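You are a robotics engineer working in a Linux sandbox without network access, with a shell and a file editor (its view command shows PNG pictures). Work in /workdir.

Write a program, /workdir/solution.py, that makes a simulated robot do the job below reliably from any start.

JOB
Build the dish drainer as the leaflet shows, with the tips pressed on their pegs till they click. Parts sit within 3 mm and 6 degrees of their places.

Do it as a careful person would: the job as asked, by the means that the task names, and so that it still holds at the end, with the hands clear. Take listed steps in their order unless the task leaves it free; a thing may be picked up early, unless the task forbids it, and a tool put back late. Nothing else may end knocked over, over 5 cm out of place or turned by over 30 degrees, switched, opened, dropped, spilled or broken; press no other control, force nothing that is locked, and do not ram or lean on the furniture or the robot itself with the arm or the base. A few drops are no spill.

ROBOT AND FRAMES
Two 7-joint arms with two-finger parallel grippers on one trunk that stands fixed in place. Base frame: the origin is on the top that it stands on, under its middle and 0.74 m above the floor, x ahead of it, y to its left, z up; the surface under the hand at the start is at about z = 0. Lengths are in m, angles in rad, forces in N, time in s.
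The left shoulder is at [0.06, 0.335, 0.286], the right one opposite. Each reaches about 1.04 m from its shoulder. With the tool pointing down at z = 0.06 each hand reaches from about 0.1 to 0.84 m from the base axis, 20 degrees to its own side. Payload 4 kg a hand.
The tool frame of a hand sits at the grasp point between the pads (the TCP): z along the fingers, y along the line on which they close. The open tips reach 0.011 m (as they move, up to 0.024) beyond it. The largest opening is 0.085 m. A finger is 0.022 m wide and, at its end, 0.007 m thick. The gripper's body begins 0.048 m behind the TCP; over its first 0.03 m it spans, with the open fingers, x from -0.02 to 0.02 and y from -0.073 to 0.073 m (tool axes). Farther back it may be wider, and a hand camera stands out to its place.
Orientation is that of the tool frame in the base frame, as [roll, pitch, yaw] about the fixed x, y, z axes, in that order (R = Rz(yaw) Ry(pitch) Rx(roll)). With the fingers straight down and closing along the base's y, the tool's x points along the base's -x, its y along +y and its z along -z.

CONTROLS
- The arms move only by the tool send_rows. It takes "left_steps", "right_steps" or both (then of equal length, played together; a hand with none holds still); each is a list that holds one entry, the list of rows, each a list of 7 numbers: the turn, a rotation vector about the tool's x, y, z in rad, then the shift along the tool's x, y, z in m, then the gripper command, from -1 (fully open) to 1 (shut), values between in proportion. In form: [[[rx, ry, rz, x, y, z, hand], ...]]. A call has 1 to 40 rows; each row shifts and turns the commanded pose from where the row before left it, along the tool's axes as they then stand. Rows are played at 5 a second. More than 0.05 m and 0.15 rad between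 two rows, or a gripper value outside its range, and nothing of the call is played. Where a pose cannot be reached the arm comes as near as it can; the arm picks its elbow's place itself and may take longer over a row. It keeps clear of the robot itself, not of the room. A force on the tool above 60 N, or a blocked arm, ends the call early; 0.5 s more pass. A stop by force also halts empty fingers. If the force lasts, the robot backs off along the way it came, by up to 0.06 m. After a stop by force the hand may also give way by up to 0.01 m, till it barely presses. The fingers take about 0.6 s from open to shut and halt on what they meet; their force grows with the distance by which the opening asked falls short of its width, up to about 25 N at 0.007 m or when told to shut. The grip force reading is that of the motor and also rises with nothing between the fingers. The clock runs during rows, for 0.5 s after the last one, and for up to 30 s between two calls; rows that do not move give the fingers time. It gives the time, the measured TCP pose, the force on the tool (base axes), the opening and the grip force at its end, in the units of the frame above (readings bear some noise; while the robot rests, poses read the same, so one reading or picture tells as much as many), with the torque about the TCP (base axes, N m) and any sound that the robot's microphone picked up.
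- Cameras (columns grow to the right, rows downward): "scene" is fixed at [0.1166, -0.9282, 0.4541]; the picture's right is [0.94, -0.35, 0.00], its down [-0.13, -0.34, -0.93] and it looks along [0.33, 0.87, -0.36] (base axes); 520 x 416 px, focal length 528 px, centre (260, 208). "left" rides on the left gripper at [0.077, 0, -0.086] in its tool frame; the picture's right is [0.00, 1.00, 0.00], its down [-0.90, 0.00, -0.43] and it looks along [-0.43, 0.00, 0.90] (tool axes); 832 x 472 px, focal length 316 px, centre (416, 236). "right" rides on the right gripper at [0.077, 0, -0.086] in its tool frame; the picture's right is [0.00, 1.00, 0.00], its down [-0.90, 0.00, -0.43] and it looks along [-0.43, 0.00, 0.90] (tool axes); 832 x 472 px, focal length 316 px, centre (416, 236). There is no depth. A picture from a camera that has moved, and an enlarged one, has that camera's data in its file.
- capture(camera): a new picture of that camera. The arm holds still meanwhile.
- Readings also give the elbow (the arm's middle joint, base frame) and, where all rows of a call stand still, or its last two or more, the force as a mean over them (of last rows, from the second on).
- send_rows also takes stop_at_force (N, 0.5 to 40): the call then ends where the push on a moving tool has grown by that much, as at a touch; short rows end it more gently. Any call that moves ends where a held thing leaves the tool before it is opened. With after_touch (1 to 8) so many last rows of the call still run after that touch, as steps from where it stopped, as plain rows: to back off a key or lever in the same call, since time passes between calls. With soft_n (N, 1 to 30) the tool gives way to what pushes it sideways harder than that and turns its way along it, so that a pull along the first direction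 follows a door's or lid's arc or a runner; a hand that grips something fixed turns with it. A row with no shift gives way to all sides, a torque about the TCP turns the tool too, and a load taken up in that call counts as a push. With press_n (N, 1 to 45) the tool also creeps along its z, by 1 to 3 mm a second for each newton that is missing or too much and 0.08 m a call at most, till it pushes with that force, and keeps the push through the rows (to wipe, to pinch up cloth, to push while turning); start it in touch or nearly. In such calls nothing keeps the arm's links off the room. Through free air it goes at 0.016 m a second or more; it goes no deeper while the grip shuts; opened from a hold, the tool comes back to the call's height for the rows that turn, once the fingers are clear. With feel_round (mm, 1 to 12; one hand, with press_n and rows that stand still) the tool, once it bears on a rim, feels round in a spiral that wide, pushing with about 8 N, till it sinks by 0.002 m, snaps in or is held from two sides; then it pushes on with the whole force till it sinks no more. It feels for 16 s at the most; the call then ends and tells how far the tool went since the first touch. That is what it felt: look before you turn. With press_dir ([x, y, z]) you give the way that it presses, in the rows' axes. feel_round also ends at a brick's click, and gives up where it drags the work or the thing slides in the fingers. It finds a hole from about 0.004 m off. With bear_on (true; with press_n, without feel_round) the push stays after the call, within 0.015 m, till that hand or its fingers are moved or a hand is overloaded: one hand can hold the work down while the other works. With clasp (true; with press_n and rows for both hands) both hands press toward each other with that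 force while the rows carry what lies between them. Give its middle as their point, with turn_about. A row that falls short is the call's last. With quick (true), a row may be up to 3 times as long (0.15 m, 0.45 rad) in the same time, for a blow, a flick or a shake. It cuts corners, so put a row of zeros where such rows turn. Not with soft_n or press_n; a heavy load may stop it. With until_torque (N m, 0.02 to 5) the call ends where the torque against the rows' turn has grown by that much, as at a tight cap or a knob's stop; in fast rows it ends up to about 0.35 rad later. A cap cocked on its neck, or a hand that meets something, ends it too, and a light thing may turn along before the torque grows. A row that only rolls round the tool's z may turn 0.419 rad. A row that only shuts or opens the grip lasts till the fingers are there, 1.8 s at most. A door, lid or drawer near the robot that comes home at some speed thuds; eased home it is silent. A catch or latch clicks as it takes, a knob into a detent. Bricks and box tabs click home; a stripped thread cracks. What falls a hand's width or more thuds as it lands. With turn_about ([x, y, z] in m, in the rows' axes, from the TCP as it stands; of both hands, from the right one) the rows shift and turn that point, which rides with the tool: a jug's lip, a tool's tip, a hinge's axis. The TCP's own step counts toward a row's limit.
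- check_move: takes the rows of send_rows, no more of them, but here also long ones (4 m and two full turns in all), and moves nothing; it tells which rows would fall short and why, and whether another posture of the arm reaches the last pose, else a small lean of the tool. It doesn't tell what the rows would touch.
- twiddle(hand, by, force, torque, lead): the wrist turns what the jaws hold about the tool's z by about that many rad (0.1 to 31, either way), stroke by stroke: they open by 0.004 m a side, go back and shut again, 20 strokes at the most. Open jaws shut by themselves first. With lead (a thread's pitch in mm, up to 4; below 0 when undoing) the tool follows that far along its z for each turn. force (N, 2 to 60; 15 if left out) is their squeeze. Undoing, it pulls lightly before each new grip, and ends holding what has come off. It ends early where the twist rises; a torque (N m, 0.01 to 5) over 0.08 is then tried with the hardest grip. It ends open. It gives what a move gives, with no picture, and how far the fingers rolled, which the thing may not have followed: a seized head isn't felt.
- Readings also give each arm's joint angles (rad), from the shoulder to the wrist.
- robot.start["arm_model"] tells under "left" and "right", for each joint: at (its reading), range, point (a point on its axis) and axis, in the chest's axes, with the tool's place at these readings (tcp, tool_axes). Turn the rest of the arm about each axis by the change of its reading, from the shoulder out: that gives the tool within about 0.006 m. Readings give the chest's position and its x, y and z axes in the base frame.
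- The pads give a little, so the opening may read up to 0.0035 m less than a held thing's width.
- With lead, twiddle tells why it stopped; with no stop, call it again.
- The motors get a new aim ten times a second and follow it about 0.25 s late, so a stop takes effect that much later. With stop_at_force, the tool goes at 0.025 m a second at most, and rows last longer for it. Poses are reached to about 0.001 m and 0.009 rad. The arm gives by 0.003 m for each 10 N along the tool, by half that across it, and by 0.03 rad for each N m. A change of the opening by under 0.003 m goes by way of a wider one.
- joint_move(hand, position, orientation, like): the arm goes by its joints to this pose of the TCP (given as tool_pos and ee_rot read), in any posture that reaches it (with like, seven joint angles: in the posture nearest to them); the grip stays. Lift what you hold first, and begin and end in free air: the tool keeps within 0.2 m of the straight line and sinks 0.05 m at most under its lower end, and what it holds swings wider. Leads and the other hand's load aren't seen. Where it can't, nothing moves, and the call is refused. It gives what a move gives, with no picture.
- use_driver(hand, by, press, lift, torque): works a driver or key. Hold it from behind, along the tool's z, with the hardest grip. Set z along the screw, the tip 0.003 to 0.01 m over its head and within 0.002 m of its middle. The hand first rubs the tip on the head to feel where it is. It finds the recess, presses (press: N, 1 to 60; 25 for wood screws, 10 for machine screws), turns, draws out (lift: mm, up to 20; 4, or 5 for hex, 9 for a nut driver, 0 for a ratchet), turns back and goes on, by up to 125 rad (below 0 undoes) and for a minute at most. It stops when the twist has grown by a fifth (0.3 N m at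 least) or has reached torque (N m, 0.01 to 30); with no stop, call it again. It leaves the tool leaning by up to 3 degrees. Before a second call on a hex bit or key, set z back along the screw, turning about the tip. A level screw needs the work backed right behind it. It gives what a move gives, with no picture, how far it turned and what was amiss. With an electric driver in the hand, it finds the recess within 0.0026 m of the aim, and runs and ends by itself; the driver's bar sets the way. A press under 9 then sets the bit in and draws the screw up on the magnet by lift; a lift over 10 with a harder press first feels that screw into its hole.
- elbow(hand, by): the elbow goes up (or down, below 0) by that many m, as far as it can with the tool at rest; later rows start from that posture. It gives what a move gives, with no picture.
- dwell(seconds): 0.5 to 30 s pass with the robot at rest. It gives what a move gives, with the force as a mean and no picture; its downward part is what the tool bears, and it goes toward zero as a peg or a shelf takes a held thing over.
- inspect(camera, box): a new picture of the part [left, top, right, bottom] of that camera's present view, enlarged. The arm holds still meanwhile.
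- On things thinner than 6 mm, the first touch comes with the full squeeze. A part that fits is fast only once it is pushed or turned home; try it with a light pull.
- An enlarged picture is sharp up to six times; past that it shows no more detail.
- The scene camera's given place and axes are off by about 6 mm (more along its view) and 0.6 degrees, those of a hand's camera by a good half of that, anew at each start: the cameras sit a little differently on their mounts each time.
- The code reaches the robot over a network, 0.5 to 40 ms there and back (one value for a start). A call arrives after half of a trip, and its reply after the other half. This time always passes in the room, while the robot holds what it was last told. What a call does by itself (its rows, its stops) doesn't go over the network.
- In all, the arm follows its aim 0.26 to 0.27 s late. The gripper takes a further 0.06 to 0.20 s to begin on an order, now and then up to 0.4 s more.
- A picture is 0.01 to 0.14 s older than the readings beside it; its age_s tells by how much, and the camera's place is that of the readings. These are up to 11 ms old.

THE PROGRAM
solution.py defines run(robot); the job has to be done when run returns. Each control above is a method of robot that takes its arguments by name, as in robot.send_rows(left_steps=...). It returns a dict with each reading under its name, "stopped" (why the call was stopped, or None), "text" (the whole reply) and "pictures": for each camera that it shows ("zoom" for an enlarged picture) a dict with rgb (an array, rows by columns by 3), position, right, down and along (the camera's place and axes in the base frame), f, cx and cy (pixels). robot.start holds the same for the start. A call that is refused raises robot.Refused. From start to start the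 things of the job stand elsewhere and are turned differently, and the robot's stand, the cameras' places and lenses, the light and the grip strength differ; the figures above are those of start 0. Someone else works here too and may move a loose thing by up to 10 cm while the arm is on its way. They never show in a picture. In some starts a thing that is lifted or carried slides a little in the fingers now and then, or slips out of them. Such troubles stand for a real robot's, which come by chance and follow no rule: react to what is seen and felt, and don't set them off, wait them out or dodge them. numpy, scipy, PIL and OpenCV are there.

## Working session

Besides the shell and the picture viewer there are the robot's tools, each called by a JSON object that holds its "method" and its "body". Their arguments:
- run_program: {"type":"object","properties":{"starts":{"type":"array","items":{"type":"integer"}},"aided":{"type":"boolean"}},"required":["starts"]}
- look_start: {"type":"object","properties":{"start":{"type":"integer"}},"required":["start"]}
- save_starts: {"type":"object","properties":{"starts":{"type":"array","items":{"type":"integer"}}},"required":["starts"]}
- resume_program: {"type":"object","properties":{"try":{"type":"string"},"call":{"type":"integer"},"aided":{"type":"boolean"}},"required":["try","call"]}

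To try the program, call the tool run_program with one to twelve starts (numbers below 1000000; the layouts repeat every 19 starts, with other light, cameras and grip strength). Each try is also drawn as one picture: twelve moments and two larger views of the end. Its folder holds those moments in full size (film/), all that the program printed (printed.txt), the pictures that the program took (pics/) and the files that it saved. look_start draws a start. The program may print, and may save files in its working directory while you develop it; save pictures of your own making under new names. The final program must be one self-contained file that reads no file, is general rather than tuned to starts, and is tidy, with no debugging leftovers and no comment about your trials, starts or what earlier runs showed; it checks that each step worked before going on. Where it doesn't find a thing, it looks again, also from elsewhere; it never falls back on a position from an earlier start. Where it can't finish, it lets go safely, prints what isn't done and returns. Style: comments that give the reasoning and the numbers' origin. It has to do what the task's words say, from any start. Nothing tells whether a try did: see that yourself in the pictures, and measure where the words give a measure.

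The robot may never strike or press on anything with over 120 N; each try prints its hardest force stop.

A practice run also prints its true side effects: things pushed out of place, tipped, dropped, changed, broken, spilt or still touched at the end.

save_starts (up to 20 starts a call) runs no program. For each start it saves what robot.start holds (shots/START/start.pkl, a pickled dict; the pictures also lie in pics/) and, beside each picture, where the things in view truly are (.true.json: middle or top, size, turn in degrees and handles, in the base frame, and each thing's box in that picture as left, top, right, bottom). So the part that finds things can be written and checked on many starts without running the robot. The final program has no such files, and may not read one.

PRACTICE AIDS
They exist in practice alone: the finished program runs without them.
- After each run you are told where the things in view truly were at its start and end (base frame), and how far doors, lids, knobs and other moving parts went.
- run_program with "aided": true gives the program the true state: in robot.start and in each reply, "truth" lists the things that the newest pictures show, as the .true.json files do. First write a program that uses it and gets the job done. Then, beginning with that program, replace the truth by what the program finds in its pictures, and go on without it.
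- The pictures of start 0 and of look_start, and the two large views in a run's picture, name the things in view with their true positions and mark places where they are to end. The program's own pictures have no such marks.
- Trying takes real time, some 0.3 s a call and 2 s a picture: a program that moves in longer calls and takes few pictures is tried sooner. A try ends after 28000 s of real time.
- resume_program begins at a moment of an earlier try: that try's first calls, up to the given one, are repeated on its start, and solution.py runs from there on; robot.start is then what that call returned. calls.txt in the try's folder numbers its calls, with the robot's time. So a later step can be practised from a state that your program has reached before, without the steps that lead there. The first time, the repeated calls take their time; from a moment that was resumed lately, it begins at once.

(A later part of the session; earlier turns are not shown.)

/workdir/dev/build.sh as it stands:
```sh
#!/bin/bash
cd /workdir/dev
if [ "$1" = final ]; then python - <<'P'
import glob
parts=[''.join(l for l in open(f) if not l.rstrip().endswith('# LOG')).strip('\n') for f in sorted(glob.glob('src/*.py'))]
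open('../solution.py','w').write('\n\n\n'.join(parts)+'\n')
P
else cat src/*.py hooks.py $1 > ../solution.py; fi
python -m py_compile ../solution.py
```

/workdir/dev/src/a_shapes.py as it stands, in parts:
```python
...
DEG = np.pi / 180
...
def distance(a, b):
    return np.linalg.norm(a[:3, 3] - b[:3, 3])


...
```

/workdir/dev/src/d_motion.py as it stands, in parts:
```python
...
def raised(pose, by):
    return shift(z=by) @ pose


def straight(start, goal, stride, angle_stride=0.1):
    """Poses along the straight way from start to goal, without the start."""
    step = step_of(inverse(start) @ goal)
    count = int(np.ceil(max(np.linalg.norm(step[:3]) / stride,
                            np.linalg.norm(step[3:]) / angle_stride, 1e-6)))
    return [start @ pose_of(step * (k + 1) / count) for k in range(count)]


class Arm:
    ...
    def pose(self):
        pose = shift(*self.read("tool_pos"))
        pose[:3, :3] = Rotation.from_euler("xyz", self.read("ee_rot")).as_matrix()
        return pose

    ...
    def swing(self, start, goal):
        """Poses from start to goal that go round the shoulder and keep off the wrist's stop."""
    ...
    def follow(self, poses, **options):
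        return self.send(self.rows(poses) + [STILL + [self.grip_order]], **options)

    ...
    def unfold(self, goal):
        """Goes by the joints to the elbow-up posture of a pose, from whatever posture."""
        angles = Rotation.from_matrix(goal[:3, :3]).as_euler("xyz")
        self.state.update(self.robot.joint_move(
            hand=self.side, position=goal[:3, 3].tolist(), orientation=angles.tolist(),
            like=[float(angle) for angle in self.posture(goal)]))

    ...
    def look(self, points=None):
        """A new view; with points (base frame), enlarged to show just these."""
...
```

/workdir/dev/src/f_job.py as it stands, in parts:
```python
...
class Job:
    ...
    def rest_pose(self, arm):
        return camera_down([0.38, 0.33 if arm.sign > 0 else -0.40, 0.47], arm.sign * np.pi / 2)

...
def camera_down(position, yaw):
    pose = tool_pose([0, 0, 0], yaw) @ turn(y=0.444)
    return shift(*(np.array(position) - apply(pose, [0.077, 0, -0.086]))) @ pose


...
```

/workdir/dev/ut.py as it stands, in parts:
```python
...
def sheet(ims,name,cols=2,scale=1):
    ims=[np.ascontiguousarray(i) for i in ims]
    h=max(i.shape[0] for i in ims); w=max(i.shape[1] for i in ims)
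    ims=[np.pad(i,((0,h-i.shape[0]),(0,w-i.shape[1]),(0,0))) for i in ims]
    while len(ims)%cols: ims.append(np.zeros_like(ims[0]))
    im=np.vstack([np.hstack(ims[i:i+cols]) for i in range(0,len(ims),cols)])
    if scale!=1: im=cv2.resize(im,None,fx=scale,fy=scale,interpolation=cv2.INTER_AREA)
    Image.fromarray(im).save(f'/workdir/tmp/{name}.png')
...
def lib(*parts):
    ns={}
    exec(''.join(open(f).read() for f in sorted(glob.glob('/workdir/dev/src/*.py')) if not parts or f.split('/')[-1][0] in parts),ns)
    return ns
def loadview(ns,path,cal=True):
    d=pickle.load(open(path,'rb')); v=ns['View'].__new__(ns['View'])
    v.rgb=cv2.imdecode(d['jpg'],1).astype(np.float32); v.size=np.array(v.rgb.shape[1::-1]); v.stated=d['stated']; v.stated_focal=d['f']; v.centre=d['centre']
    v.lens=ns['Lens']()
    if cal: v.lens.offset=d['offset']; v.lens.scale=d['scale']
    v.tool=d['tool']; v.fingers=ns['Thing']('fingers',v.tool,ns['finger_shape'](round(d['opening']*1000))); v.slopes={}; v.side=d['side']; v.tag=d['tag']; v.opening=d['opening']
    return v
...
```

```bash
cd /workdir; cat dev/src/f_job.py; cat dev/hooks.py; cat dev/ck.sh dev/pl.sh; cat dev/ut.py
```

```text
# ---------------------------------------------------------------------------------------------
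# The job
# ---------------------------------------------------------------------------------------------

HOLE_DEPTH = 22
TIP_BORE = 14.4


class Seat:
    """A place in the drainer. `depth` is how far its part sinks from the first touch till home."""

    def __init__(self, name, kind, depth_mm, offset, on=()):
        self.name, self.kind, self.depth = name, kind, depth_mm * MM
        self.offset = offset
        self.on = on  # the seats whose parts carry this one; the tray if there are none
        self.part = None

    def bases(self, tray):
        return [seat.part for seat in self.on] or [tray]

    def pose(self, tray):
        if len(self.on) < 2:
            return self.bases(tray)[0].pose @ self.offset
        holes = [nearest_like("rail", rail.pose, tray.pose) @ self.offset for rail in self.bases(tray)]
        a, b = holes[0][:3, 3], holes[1][:3, 3]
        return shift(*(a + b) / 2) @ turn(z=np.arctan2(b[1] - a[1], b[0] - a[0]))


def leaflet_seats():
    def at(x=0.0, y=0.0, z=0.0, yaw=0.0):
        return shift(x * MM, y * MM, z * MM) @ turn(z=yaw * DEG)

    rails = [Seat(f"rail {k + 1}", "rail", 29 - FLOOR, at(RAIL_X, s * RAIL_Y, FLOOR))
             for k, s in enumerate((1, -1))]
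    hoops = [Seat(f"hoop {k + 3}", "low hoop" if k > 0 else "tall hoop", HOLE_DEPTH,
                  at(k * HOOP_PITCH, 0, 22 - HOLE_DEPTH), rails) for k in (1, 0, -1, -2, 2)]
    pegs = [Seat(f"peg {k + 1}", "peg", 30 - FLOOR, at(SOCKET_X, s * SOCKET_Y, FLOOR))
            for k, s in enumerate((1, 0, -1))]
    tips = [Seat(f"tip {k + 1}", "tip", TIP_BORE, at(z=100 - TIP_BORE), [peg])
            for k, peg in enumerate(pegs)]
    cup = Seat("cup", "cup", 20 - FLOOR, at(CUP_X, 0, FLOOR, 90))
    dividers = [Seat(f"divider {k + 1}", "divider", 76.5, at(s * SLOT_Y, 0, 3, 90), [cup])
                for k, s in enumerate((1, -1))]
    return rails + hoops + pegs + tips + [cup] + dividers


def nearest_like(kind, goal, pose):
    """Of the poses that are as good as `goal` for such a part, the one nearest to `pose`."""
    angle = heading(inverse(goal) @ pose)
    return goal @ turn(z=angle if kind in ROUND_KINDS else np.round(angle / np.pi) * np.pi)


def box_round(pose, half_x, half_y, heights):
    return apply(pose, block(half_x, half_y, heights) * MM)


class Job:
    def __init__(self, robot):
        self.robot = robot
        self.state = dict(robot.start)
        self.arms = [Arm(robot, self.state, side) for side in ("left", "right")]
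        self.seats = leaflet_seats()
        self.tray = None
        self.tray_for = {}
        self.loose = []
        self.scenery = []
        self.working = None

    def things(self, but=None):
        placed = [seat.part for seat in self.seats if seat.part]
        return [thing for thing in [self.tray] + placed + self.loose + self.scenery
                if thing is not but]

    def go(self, arm, goal, grip=None):
        load = [Solid(apply(grip.held, solid.points) / MM, solid.look)
                for solid in grip.thing.shape] if grip else ()
        stopped = arm.follow(route(arm, goal, cloud_of(self.things(grip and grip.thing)), load))
        if stopped:
            raise Trouble(f"the {arm.side} arm was stopped on its way: {stopped}")

    def rest_pose(self, arm):
        return camera_down([0.38, 0.33 if arm.sign > 0 else -0.40, 0.47], arm.sign * np.pi / 2)

    def take_over(self, arm):
        """Clears the other arm away. The arms disagree by a millimetre or two about where the
        tray is, so the drainer is shifted to where this one found it."""
        if self.working not in (None, arm):
            self.go(self.working, self.rest_pose(self.working))
            if arm in self.tray_for:
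                change = self.tray_for[arm] @ inverse(self.tray_for[self.working])
                for thing in [self.tray] + [seat.part for seat in self.seats if seat.part]:
                    thing.pose = change @ thing.pose
        self.working = arm

    def calibrate(self, arm):
        self.take_over(arm)
        views = []
        for winding, height, x, half in ((60, 0.25, 0, 175), (140, 0.11, 90, 80),
                                         (220, 0.25, 0, 175), (300, 0.11, 90, 80)):
            middle = self.tray.pose @ shift(x * MM)
            bearing = arm.polar(middle)[1]
            goal = tool_pose(middle[:3, 3] + height * UP, bearing + arm.sign * winding * DEG)
            self.go(arm, goal)
            views.append(arm.look(box_round(middle, half, 80, (20,))))
        share = calibrate(arm.lens, self.tray, views, self.things(self.tray))
        note('calibrated', arm.side, share, pp(self.tray.pose), step_of(arm.lens.offset) * 1000, arm.lens.scale * 100)  # LOG
        self.tray_for[arm] = self.tray.pose

    def pick(self, grip):
        arm, thing = grip.arm, grip.thing
        self.take_over(arm)
        arm.set_opening(grip.width + ENTRY_ROOM)
        self.go(arm, raised(grip.pick, 0.07))
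        view = arm.look(thing.corners())
        sway = 3 if thing.kind.endswith("hoop") or thing.kind == "divider" else 0
        pose, share, length = fit(thing, [view], self.things(), spread_of(6, 6, 0.3, sway, 0, 0 if thing.kind in ROUND_KINDS else 5))
        note('  pre-pick', pp(thing.pose), pp(pose), share, length)  # LOG
        thing.pose = pose
        goal = pose @ inverse(grip.held)
        if sway:
            goal = shift(*goal[:3, 3]) @ turn(z=heading(goal @ inverse(grip.pick))) @ shift(*-grip.pick[:3, 3]) @ grip.pick
        arm.follow(straight(arm.pose, raised(goal, 0.032), 0.02))
        arm.settle(raised(goal, 0.032), within=0.8 * MM)
        stopped = arm.feel(goal[:3, 3] - arm.pose[:3, 3], 6)
        note('  down', stopped, (arm.pose - goal)[:3, 3] * 1000, arm.read('force'))  # LOG
        arm.set_opening(0)
        note('  closed', arm.opening * 1000, arm.read('grip_force'), arm.read('force'), (arm.pose - goal)[:3, 3] * 1000)  # LOG
        grip.held[:3, 3] = (inverse(arm.pose) @ thing.pose @ inverse(grip.held) @ shift(0, 0, 0))[:3, 3] * [1, 0, 1] + grip.held[:3, 3]
        stopped = arm.follow(straight(arm.pose, raised(arm.pose, 0.035), 0.007))
        note('  lifted', stopped, arm.opening * 1000, arm.read('force'))  # LOG

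    def aim(self, grip, seat, spread):
        """Measures the part in the fingers and its seat in one picture. Gives the tool's pose
        with the part at home."""
        arm, thing = grip.arm, grip.thing
        thing.pose = arm.pose @ grip.held
        home = seat.pose(self.tray)
        view = arm.look(np.vstack([thing.corners(), Thing(thing.kind, home).corners(), box_round(home, 45, 45, (20,))]))
        thing.pose = view.tool @ grip.held
        frame = view.tool @ shift(z=grip.pad)
        thing.pose, share, length = fit(thing, [view], self.things(), spread, frame=frame)
        note('  held', step_of(shift(z=-grip.pad) @ inverse(view.tool) @ thing.pose @ inverse(grip.held) @ shift(z=grip.pad)) * [1e3, 1e3, 1e3, 57.3, 57.3, 57.3], share, length, view.number)  # LOG
        grip.held = inverse(view.tool) @ thing.pose
        for base in seat.bases(self.tray):
            pose, share, length = fit(base, [view], self.things(), spread_of(1.5, 1.5, 0, yaw=0.4), reach=2.5 * MM, frame=shift(*home[:3, 3]))
            note('  base', base.kind, pp(pose) - pp(base.pose), share, length)  # LOG
            base.pose = pose
        home = nearest_like(seat.kind, seat.pose(self.tray), grip.place @ grip.held)
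        note('  off', pp(inverse(home) @ thing.pose))  # LOG
        return home @ inverse(grip.held)

    def place(self, grip, seat):
        arm, thing = grip.arm, grip.thing
        self.go(arm, raised(grip.place, seat.depth + 0.018), grip)
        roll = 2 if thing.kind.endswith("hoop") else 0.7
        goal = self.aim(grip, seat, spread_of(2, 0.7, 1, roll, 2, 0.7))
        foot = grip.held[:3, 3]
        arm.settle(raised(goal, seat.depth + 0.004), foot)
        goal = self.aim(grip, seat, spread_of(1, 0.5, 0.5, 1, 1, 0.3))
        arm.settle(raised(goal, seat.depth + 0.004), foot)
        for force in (4, 10) + ((25, 35) if thing.kind == "tip" else ()):
            stopped = arm.feel([0, 0, goal[2, 3] - 0.008 - arm.pose[2, 3]], force)
            note('  lowered', stopped, (apply(arm.pose, foot) - apply(goal, foot)) * 1000, arm.read('force'), self.state['text'][-150:] if 'lick' in self.state['text'] or 'ound' in self.state['text'] else '')  # LOG
        self.aim(grip, seat, spread_of(1, 0.5, 2, 1, 1, 0.3))
        arm.set_opening(grip.width + EXIT_ROOM)
        arm.follow(straight(arm.pose, raised(arm.pose, 0.07), 0.015))
        view = arm.look(thing.corners())
        pose, share, length = fit(thing, [view], self.things(), spread_of(2, 2, 2, 2, 2, 0 if thing.kind in ROUND_KINDS else 2))
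        note('  placed', pp(inverse(nearest_like(seat.kind, seat.pose(self.tray), pose)) @ pose), share, length)  # LOG
        note('  truth', min(((np.hypot(*(np.array(t['centre'][:2]) - pose[:2, 3])) + abs(t['centre'][2] - thing.middle()[2]), t['centre'], t['tilt'], t['foot_top_z']) for t in self.state.get('truth', [])), default=None))  # LOG
        thing.pose = nearest_like(seat.kind, seat.pose(self.tray), pose)
        thing.pose[:2, 3] = pose[:2, 3]
        self.loose.remove(thing)
        seat.part = thing

    def install(self, seat):
        t0 = time.time()  # LOG
        grips = [choose_grip(self.arms, thing, seat.pose(self.tray), cloud_of(self.things(thing)))
                 for thing in self.loose if thing.kind == seat.kind]
        grip = min((grip for grip in grips if grip), key=lambda grip: grip.cost)
        note(seat.name, grip.arm.side, 'cost', grip.cost, pp(grip.pick), pp(grip.place), time.time() - t0)  # LOG
        self.pick(grip)
        self.place(grip, seat)


def camera_down(position, yaw):
    pose = tool_pose([0, 0, 0], yaw) @ turn(y=0.444)
    return shift(*(np.array(position) - apply(pose, [0.077, 0, -0.086]))) @ pose


def run(robot):
    job = Job(robot)
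    job.loose = from_truth(robot.start['truth'])
    job.tray = Thing("tray", shift(0.4144, 0.0303) @ turn(z=-90 * DEG))
    job.scenery = [Thing("leaflet", shift(0.57, 0.03)), Thing("hoop holder", shift(0.389, 0.364) @ turn(z=-83 * DEG)),
                   Thing("peg holder", shift(0.409, -0.229) @ turn(z=93 * DEG)), Thing("robot", np.eye(4), ROBOT_SHAPE)]
    for arm in job.arms:
        arm.follow(straight(arm.pose, raised(arm.pose, 0.40 - arm.pose[2, 3]), 0.04))
    for arm in sorted(job.arms, key=lambda arm: -abs(arm.pose[1, 3])):
        arm.unfold(job.rest_pose(arm))
        arm.look()
    for arm in job.arms[::-1]:
        job.calibrate(arm)
    for seat in job.seats:
        job.install(seat)
    job.go(job.working, job.rest_pose(job.working))


# ---- practice only ----
import pickle, time
_look = Arm.look
_count = [0]
_tag = ['']
def _saving_look(self, points=None):
    v = _look(self, points)
    _count[0] += 1
    v.number = _count[0]
    pickle.dump(dict(side=self.side, jpg=cv2.imencode('.png', v.rgb.astype(np.uint8))[1], stated=v.stated, f=v.stated_focal, centre=v.centre, tool=v.tool, opening=self.opening, offset=self.lens.offset, scale=self.lens.scale, tag=_tag[0]), open(f'v{_count[0]:03d}.pkl', 'wb'))
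    return v
Arm.look = _saving_look
np.set_printoptions(suppress=True, precision=4, linewidth=200)
def note(*a):
    print(*[np.round(x,2) if isinstance(x,(np.ndarray,float,np.floating)) else x for x in a])
def pp(pose):
    return np.r_[pose[:3,3]*1000, Rotation.from_matrix(pose[:3,:3]).as_euler('xyz')/DEG]
def from_truth(truth):
    names={'drainer rail':'rail','tall plate hoop':'tall hoop','low plate hoop':'low hoop','glass peg':'peg','peg tip':'tip','cutlery cup':'cup','cup divider':'divider'}
    out=[]
    for t in truth:
        k=names.get(t['name'])
        if k: out.append(Thing(k,shift(t['centre'][0],t['centre'][1],t['foot_top_z'][0])@turn(z=(t['yaw']+(90 if k=='cup' else 0))*DEG)))
    return out

_fit = fit
_fits = []
def fit(thing, views, others, spread, reach=4 * MM, frame=None):
    r = _fit(thing, views, others, spread, reach, frame)
    with open('fits.pkl', 'ab') as f:
        pickle.dump(dict(kind=thing.kind, start=thing.pose, views=[v.number for v in views], others=[(o.kind, o.pose) for o in others if o is not thing], spread=spread, reach=reach, frame=frame, result=r), f)
    return r

import base64, zlib, io
class Counting:
    def __init__(self, robot, n=0): self._r = robot; self.calls = n; self.start = robot.start; self.Refused = robot.Refused
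    def __getattr__(self, name):
        f = getattr(self._r, name)
        def g(*a, **k):
            self.calls += 1
            return f(*a, **k)
        return g
class _P(pickle.Pickler):
    def persistent_id(self, o):
        if isinstance(o, Counting): return ('robot',)
        if isinstance(o, list):
            for k, v in SHAPES.items():
                if o is v: return ('shape', k)
        if isinstance(o, type) and globals().get(o.__name__) is o and o.__name__ in ('Job','Arm','Lens','Thing','Seat','Solid','Grip','View'): return ('class', o.__name__)
        if isinstance(o, np.ndarray) and o.ndim == 3 and o.size > 100000: return ('image', o.shape)
def checkpoint(robot, obj, name=''):
    b = io.BytesIO(); _P(b).dump(obj)
    open(f'ck{robot.calls:04d}.bin', 'wb').write(zlib.compress(b.getvalue()))
    print('CHECKPOINT', robot.calls, name)
def restore(robot, text):
    class U(pickle.Unpickler):
        def persistent_load(self, p):
            return robot if p[0] == 'robot' else SHAPES[p[1]] if p[0] == 'shape' else globals()[p[1]] if p[0] == 'class' else np.zeros(p[1], np.uint8)
    return U(io.BytesIO(zlib.decompress(base64.b64decode(text)))).load()
#!/bin/bash
# ck.sh RUN CALL : appends the checkpoint to solution.py
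f=$(ls /workdir/runs/$1*/ck$(printf %04d $2).bin)
echo "CK_CALL=$2" >> /workdir/solution.py
echo "CK='$(base64 -w0 $f)'" >> /workdir/solution.py
#!/bin/bash
sed 's/stopped in row \([0-9]*\) ([a-z]* hand): the force on the tool changed by as much as was asked; the commanded pose now lies on the row.s line, as far along as the tool got/TOUCH\1/' /workdir/runs/$1*/printed.txt | tr -s ' ' | cut -c1-${2:-260}
import pickle,numpy as np,glob,cv2
from PIL import Image
def ld(run,n):
    return pickle.load(open(glob.glob(f'/workdir/runs/{run}*/{n}.pkl')[0],'rb'))
def sheet(ims,name,cols=2,scale=1):
    ims=[np.ascontiguousarray(i) for i in ims]
    h=max(i.shape[0] for i in ims); w=max(i.shape[1] for i in ims)
    ims=[np.pad(i,((0,h-i.shape[0]),(0,w-i.shape[1]),(0,0))) for i in ims]
    while len(ims)%cols: ims.append(np.zeros_like(ims[0]))
    im=np.vstack([np.hstack(ims[i:i+cols]) for i in range(0,len(ims),cols)])
    if scale!=1: im=cv2.resize(im,None,fx=scale,fy=scale,interpolation=cv2.INTER_AREA)
    Image.fromarray(im).save(f'/workdir/tmp/{name}.png')
def back(p,uv,z):
    d=p['along']+p['right']*(uv[0]-p['cx'])/p['f']+p['down']*(uv[1]-p['cy'])/p['f']
    return p['position']+d*(z-p['position'][2])/d[2]
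def lib(*parts):
    ns={}
    exec(''.join(open(f).read() for f in sorted(glob.glob('/workdir/dev/src/*.py')) if not parts or f.split('/')[-1][0] in parts),ns)
    return ns
def loadview(ns,path,cal=True):
    d=pickle.load(open(path,'rb')); v=ns['View'].__new__(ns['View'])
    v.rgb=cv2.imdecode(d['jpg'],1).astype(np.float32); v.size=np.array(v.rgb.shape[1::-1]); v.stated=d['stated']; v.stated_focal=d['f']; v.centre=d['centre']
    v.lens=ns['Lens']()
    if cal: v.lens.offset=d['offset']; v.lens.scale=d['scale']
    v.tool=d['tool']; v.fingers=ns['Thing']('fingers',v.tool,ns['finger_shape'](round(d['opening']*1000))); v.slopes={}; v.side=d['side']; v.tag=d['tag']; v.opening=d['opening']
    return v
def overlay(ns,v,things,others=(),fingers=False):
    im=v.rgb.astype(np.uint8).copy()
    for t in things:
        cover=ns['shadows'](v,[o for o in list(things)+list(others) if o is not t]+[v.fingers])
        for look,(P,n) in ns['outline'](v,t,cover,3).items():
            for q in v.project(P): im[int(round(q[1])),int(round(q[0]))]=(255,0,0)
    if fingers:
        for s in ns['shadows'](v,[v.fingers]): cv2.polylines(im,[s.pixels.clip(-5000,5000).astype(np.int32)],True,(0,255,0))
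    return im
```

```bash
cd /workdir; cat tmp/setup.py; cat tmp/exp2.py; ls shots/0 shots/0/pics; cat shots/0/pics/*left*.true.json | head -c 2500; ls runs/011_start0 | head -30
```

```text
def setup(robot, sides=('right','left')):
    job = Job(robot)
    job.loose = from_truth(robot.start['truth'])
    job.tray = Thing("tray", shift(0.4144, 0.0303) @ turn(z=-90 * DEG))
    job.scenery = [Thing("leaflet", shift(0.57, 0.03)), Thing("hoop holder", shift(0.389, 0.364) @ turn(z=-83 * DEG)),
                   Thing("peg holder", shift(0.409, -0.229) @ turn(z=93 * DEG)), Thing("robot", np.eye(4), ROBOT_SHAPE)]
    for arm in job.arms:
        arm.follow(straight(arm.pose, raised(arm.pose, 0.40 - arm.pose[2, 3]), 0.04))
    for arm in sorted(job.arms, key=lambda arm: -abs(arm.pose[1, 3])):
        arm.unfold(job.rest_pose(arm))
    job.arms = job.arms[1:]
    job.arms[0].look()
    job.calibrate(job.arms[0])
    return job
def setup(robot, sides=('right','left')):
    job = Job(robot)
    job.loose = from_truth(robot.start['truth'])
    job.tray = Thing("tray", shift(0.4144, 0.0303) @ turn(z=-90 * DEG))
    job.scenery = [Thing("leaflet", shift(0.57, 0.03)), Thing("hoop holder", shift(0.389, 0.364) @ turn(z=-83 * DEG)),
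                   Thing("peg holder", shift(0.409, -0.229) @ turn(z=93 * DEG)), Thing("robot", np.eye(4), ROBOT_SHAPE)]
    for arm in job.arms:
        arm.follow(straight(arm.pose, raised(arm.pose, 0.40 - arm.pose[2, 3]), 0.04))
    for arm in sorted(job.arms, key=lambda arm: -abs(arm.pose[1, 3])):
        arm.unfold(job.rest_pose(arm))
    job.arms = job.arms[1:]
    job.arms[0].look()
    job.calibrate(job.arms[0])
    return job
def short(t): return ' | '.join(l for l in t.split('\n') if not l.startswith(('left','right','chest','clock')))[:260]
def hover(job, seat):
    grips = [choose_grip(job.arms, thing, seat.pose(job.tray), cloud_of(job.things(thing))) for thing in job.loose if thing.kind == seat.kind]
    grip = min((grip for grip in grips if grip), key=lambda grip: grip.cost)
    job.pick(grip); arm=grip.arm
    job.go(arm, raised(grip.place, seat.depth + 0.018), grip)
    goal = job.aim(grip, seat, spread_of(2, 0.7, 1, .7, 2, 0.7))
    arm.settle(raised(goal, seat.depth + 0.003), grip.held[:3, 3])
    return grip
def trial(job, grip, seat, dx, dy, method):
    arm=grip.arm
    goal = job.aim(grip, seat, spread_of(1, 0.5, 0.5, 1, 3, 0.3))
    home = goal @ grip.held; foot = grip.held[:3, 3]
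    g = home @ shift(dx*MM,dy*MM,seat.depth+0.0015) @ inverse(grip.held)
    arm.settle(g, foot, within=0.6*MM)
    a = pp(inverse(home) @ arm.pose @ grip.held); t0=job.state['clock']
    if method[0]=='round':
        arm.send([STILL+[1]]*2, press_n=method[1], feel_round=3)
    else:
        ts=np.sqrt(np.linspace(0.02,1,38)); pts=np.c_[np.cos(ts*2*np.pi*2.5),np.sin(ts*2*np.pi*2.5)]*ts[:,None]*2.5*MM
        p=arm.pose
        arm.send([STILL+[1]]*2+arm.rows([shift(x,y)@p for x,y in pts]), press_n=method[1], **({'soft_n':method[2]} if method[2] else {}))
    note('TRIAL', method, a[[0,1,2,5]], '->', pp(inverse(home) @ arm.pose @ grip.held), arm.read('force'), job.state['clock']-t0, short(job.state['text']))
    arm.follow(straight(arm.pose, raised(arm.pose, g[2,3]+0.003-arm.pose[2,3]), 0.005))
def run(robot):
    robot=Counting(robot)
    job = setup(robot)
    seats = {s.name: s for s in job.seats}
    seat=seats['cup']
    grip=hover(job, seat)
    checkpoint(robot,(job,grip))
    for m in (('round',3),('round',8),('spiral',2,0),('spiral',2,2)):
        for dx,dy in ((1.3,0),(0,-1.3),(-1.2,1.2)):
            trial(job,grip,seat,dx,dy,m)
shots/0:
pics
start.pkl

shots/0/pics:
000_left.json
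000_left.png
000_left.true.json
000_right.json
000_right.png
000_right.true.json
000_scene.json
000_scene.png
000_scene.true.json
{"time_s": 0.0, "things": [{"name": "drainer rail", "centre": [0.187, 0.247, 0.011], "size": [0.214, 0.022, 0.022], "yaw": 71.0, "tilt": 0, "foot_top_z": [0.0, 0.022]}, {"name": "drainer rail", "centre": [0.166, -0.017, 0.011], "size": [0.214, 0.022, 0.022], "yaw": -125.0, "tilt": 0, "foot_top_z": [0.0, 0.022]}, {"name": "tall plate hoop", "centre": [0.43, 0.369, 0.064], "size": [0.107, 0.012, 0.111], "yaw": -83.0, "tilt": 2, "foot_top_z": [0.008, 0.119], "box": [536, 154, 690, 199]}, {"name": "tall plate hoop", "centre": [0.389, 0.364, 0.064], "size": [0.107, 0.012, 0.111], "yaw": -83.0, "tilt": 2, "foot_top_z": [0.008, 0.119], "box": [536, 114, 702, 152]}, {"name": "tall plate hoop", "centre": [0.472, 0.374, 0.064], "size": [0.107, 0.012, 0.111], "yaw": -83.0, "tilt": 2, "foot_top_z": [0.008, 0.119], "box": [537, 195, 679, 241]}, {"name": "low plate hoop", "centre": [0.346, 0.358, 0.046], "size": [0.107, 0.012, 0.076], "yaw": -83.0, "tilt": 0, "foot_top_z": [0.008, 0.084], "box": [537, 66, 682, 93]}, {"name": "low plate hoop", "centre": [0.304, 0.353, 0.046], "size": [0.107, 0.012, 0.076], "yaw": -83.0, "tilt": 0, "foot_top_z": [0.008, 0.084], "box": [539, 7, 694, 45]}, {"name": "glass peg", "centre": [0.32, -0.233, 0.058], "size": [0.016, 0.016, 0.1], "yaw": 93.0, "tilt": 0, "foot_top_z": [0.008, 0.108], "box": [0, 44, 11, 62]}, {"name": "glass peg", "centre": [0.364, -0.231, 0.058], "size": [0.016, 0.016, 0.1], "yaw": 93.0, "tilt": 0, "foot_top_z": [0.008, 0.108], "box": [0, 94, 37, 112]}, {"name": "glass peg", "centre": [0.409, -0.229, 0.058], "size": [0.016, 0.016, 0.1], "yaw": 93.0, "tilt": 0, "foot_top_z": [0.008, 0.108], "box": [0, 138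, 60, 161]}, {"name": "cutlery cup", "centre": [0.508, -0.365, 0.04], "size": [0.05, 0.13, 0.08], "yaw": -109.0, "tilt": 0, "foot_top_z": [0.0, 0.08], "box": [0, 175, 34, 279]}, {"name": "cup divider", "centre": [0.455, -0.227, 0.054], "size": [0.042, 0.004, 0.092], "yaw": -87.0, "tilt": 2, "foot_top_z": [0.008, 0.1], "box": [0, 178, 102, 211]}, {"name": "cup divider", "centre": [0.499, -0.224, 0.054], "size": [0.042, 0.004, 0.092], "yaw": -87.0, "tilt": 2, "foot_top_z": [0.008, 0.1], "box": [7, 213, 119, 251]}, {"name": "peg tip", "centre": [0.17, -0.348, 0.01], "size": [0.021, 0.021, 0.02], "yaw": 57.0, "tilt": 0, "foot_top_z": [0.0, 0.021]}, {"name": "peg tip", "centre": [0.224, -0.186, 0.01], "size": [0.021, 0.021, 0.02], "yaw": 172.0, "tilt": 0, "foot_top_z": [0.0, 0.021]}, {"name": "peg tip", "centre": [0.362, calls.txt
film
film.png
fits.pkl
pics
printed.txt
solution.py
v001.pkl
v002.pkl
v003.pkl
v004.pkl
v005.pkl
v006.pkl
v007.pkl
v008.pkl
v009.pkl
v010.pkl
v011.pkl
v012.pkl
v013.pkl
v014.pkl
v015.pkl
v016.pkl
v017.pkl
v018.pkl
v019.pkl
v020.pkl
v021.pkl
v022.pkl
v023.pkl
```

View /workdir/start0/pics/000_scene.png

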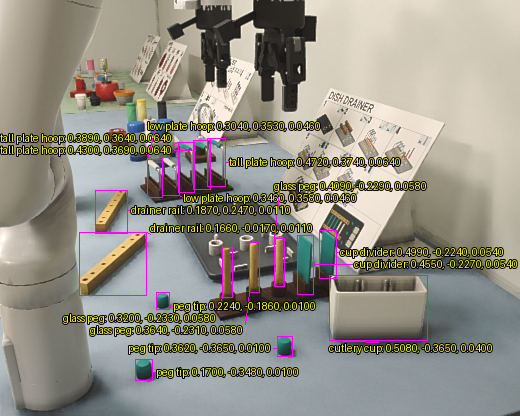

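```bash
cd /workdir/dev; python - <<'P'
from ut import *
ns=lib()
ims=[loadview(ns,f'/workdir/runs/008_start{s}/v00{k}.pkl').rgb.astype(np.uint8) for s in (4,13) for k in (1,2,3,4)]
sheet(ims,'surv',2,1)
P
```

```text
(no output)
```

View /workdir/tmp/surv.png

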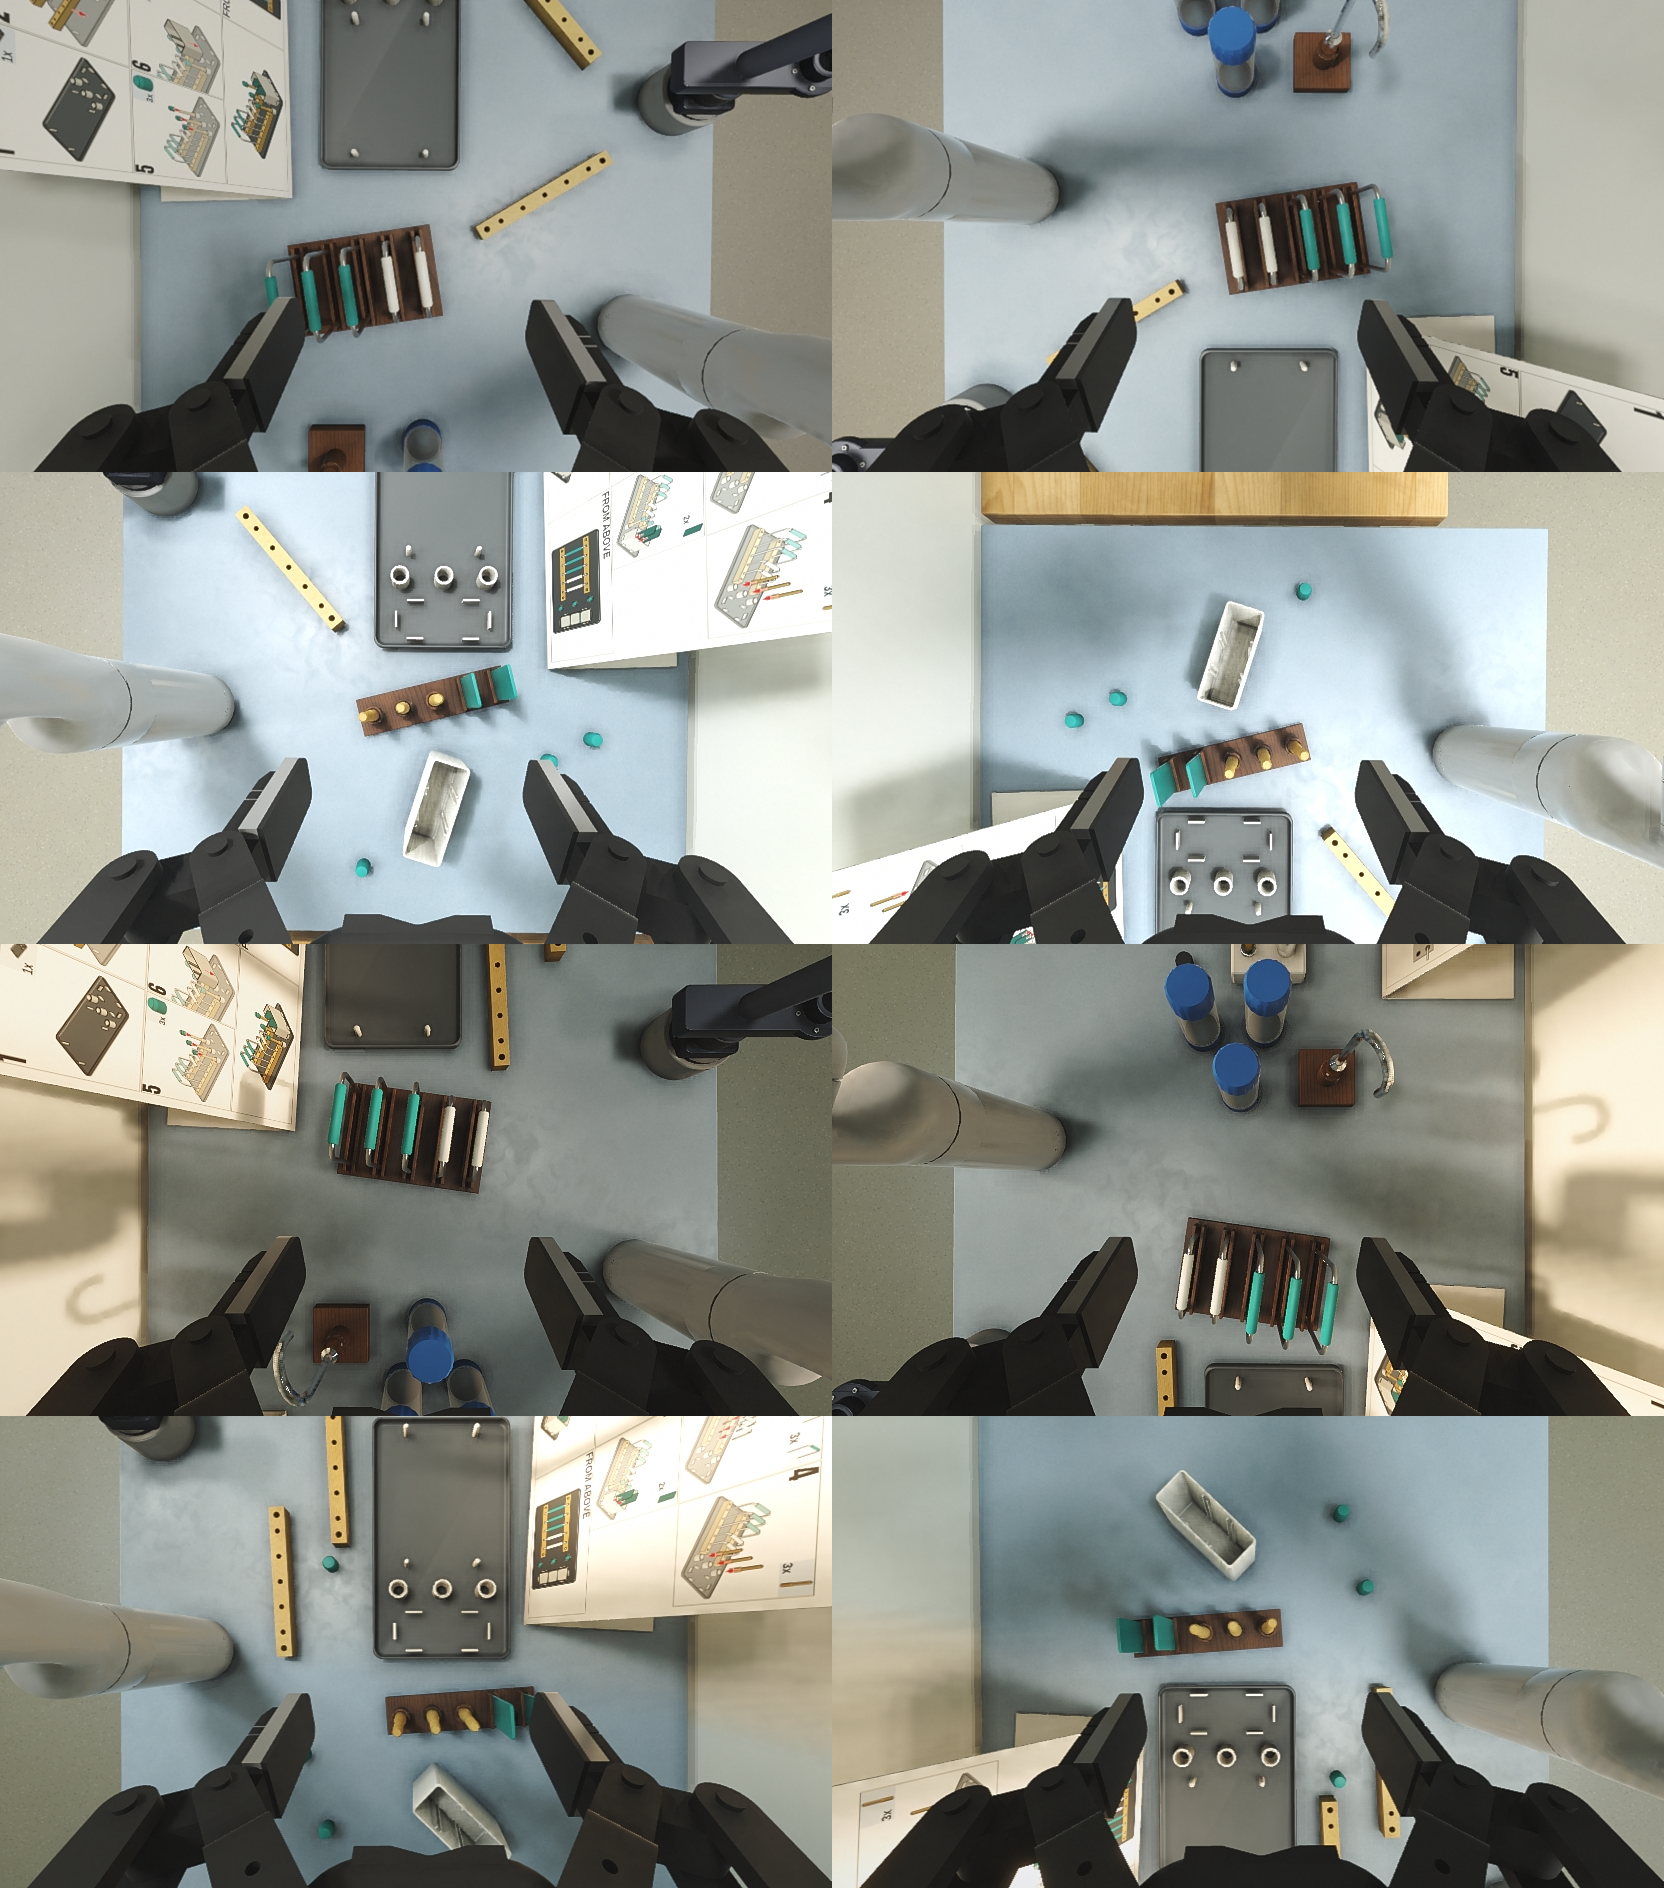

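```bash
cd /workdir; cat > tmp/exp3.py <<'P'
def run(robot):
    job = Job(robot)
    for arm in job.arms:
        arm.follow(straight(arm.pose, raised(arm.pose, 0.40 - arm.pose[2, 3]), 0.04))
    for arm in sorted(job.arms, key=lambda arm: -abs(arm.pose[1, 3])):
        arm.unfold(job.rest_pose(arm))
    L, R = job.arms
    truth = {}
    for arm, spots in ((L, ((0.33, 90), (0.30, 270), (0.08, 90), (0.33, 90))), (R, ((-0.40, -90), (-0.40, -270), (-0.12, -90)))):
        for k, (y, yaw) in enumerate(spots):
            goal = camera_down([0.38, y, 0.47], yaw * DEG)
            s = arm.follow(arm.swing(arm.pose, goal))
            if s or distance(arm.pose, goal) > 0.003: print('!!', arm.side, y, yaw, s, distance(arm.pose, goal))
            if k < 3:
                arm.look()
    pickle.dump(robot.start.get('truth'), open('truth.pkl', 'wb'))
P
dev/build.sh /workdir/tmp/exp3.py
```

```text
(no output)
```

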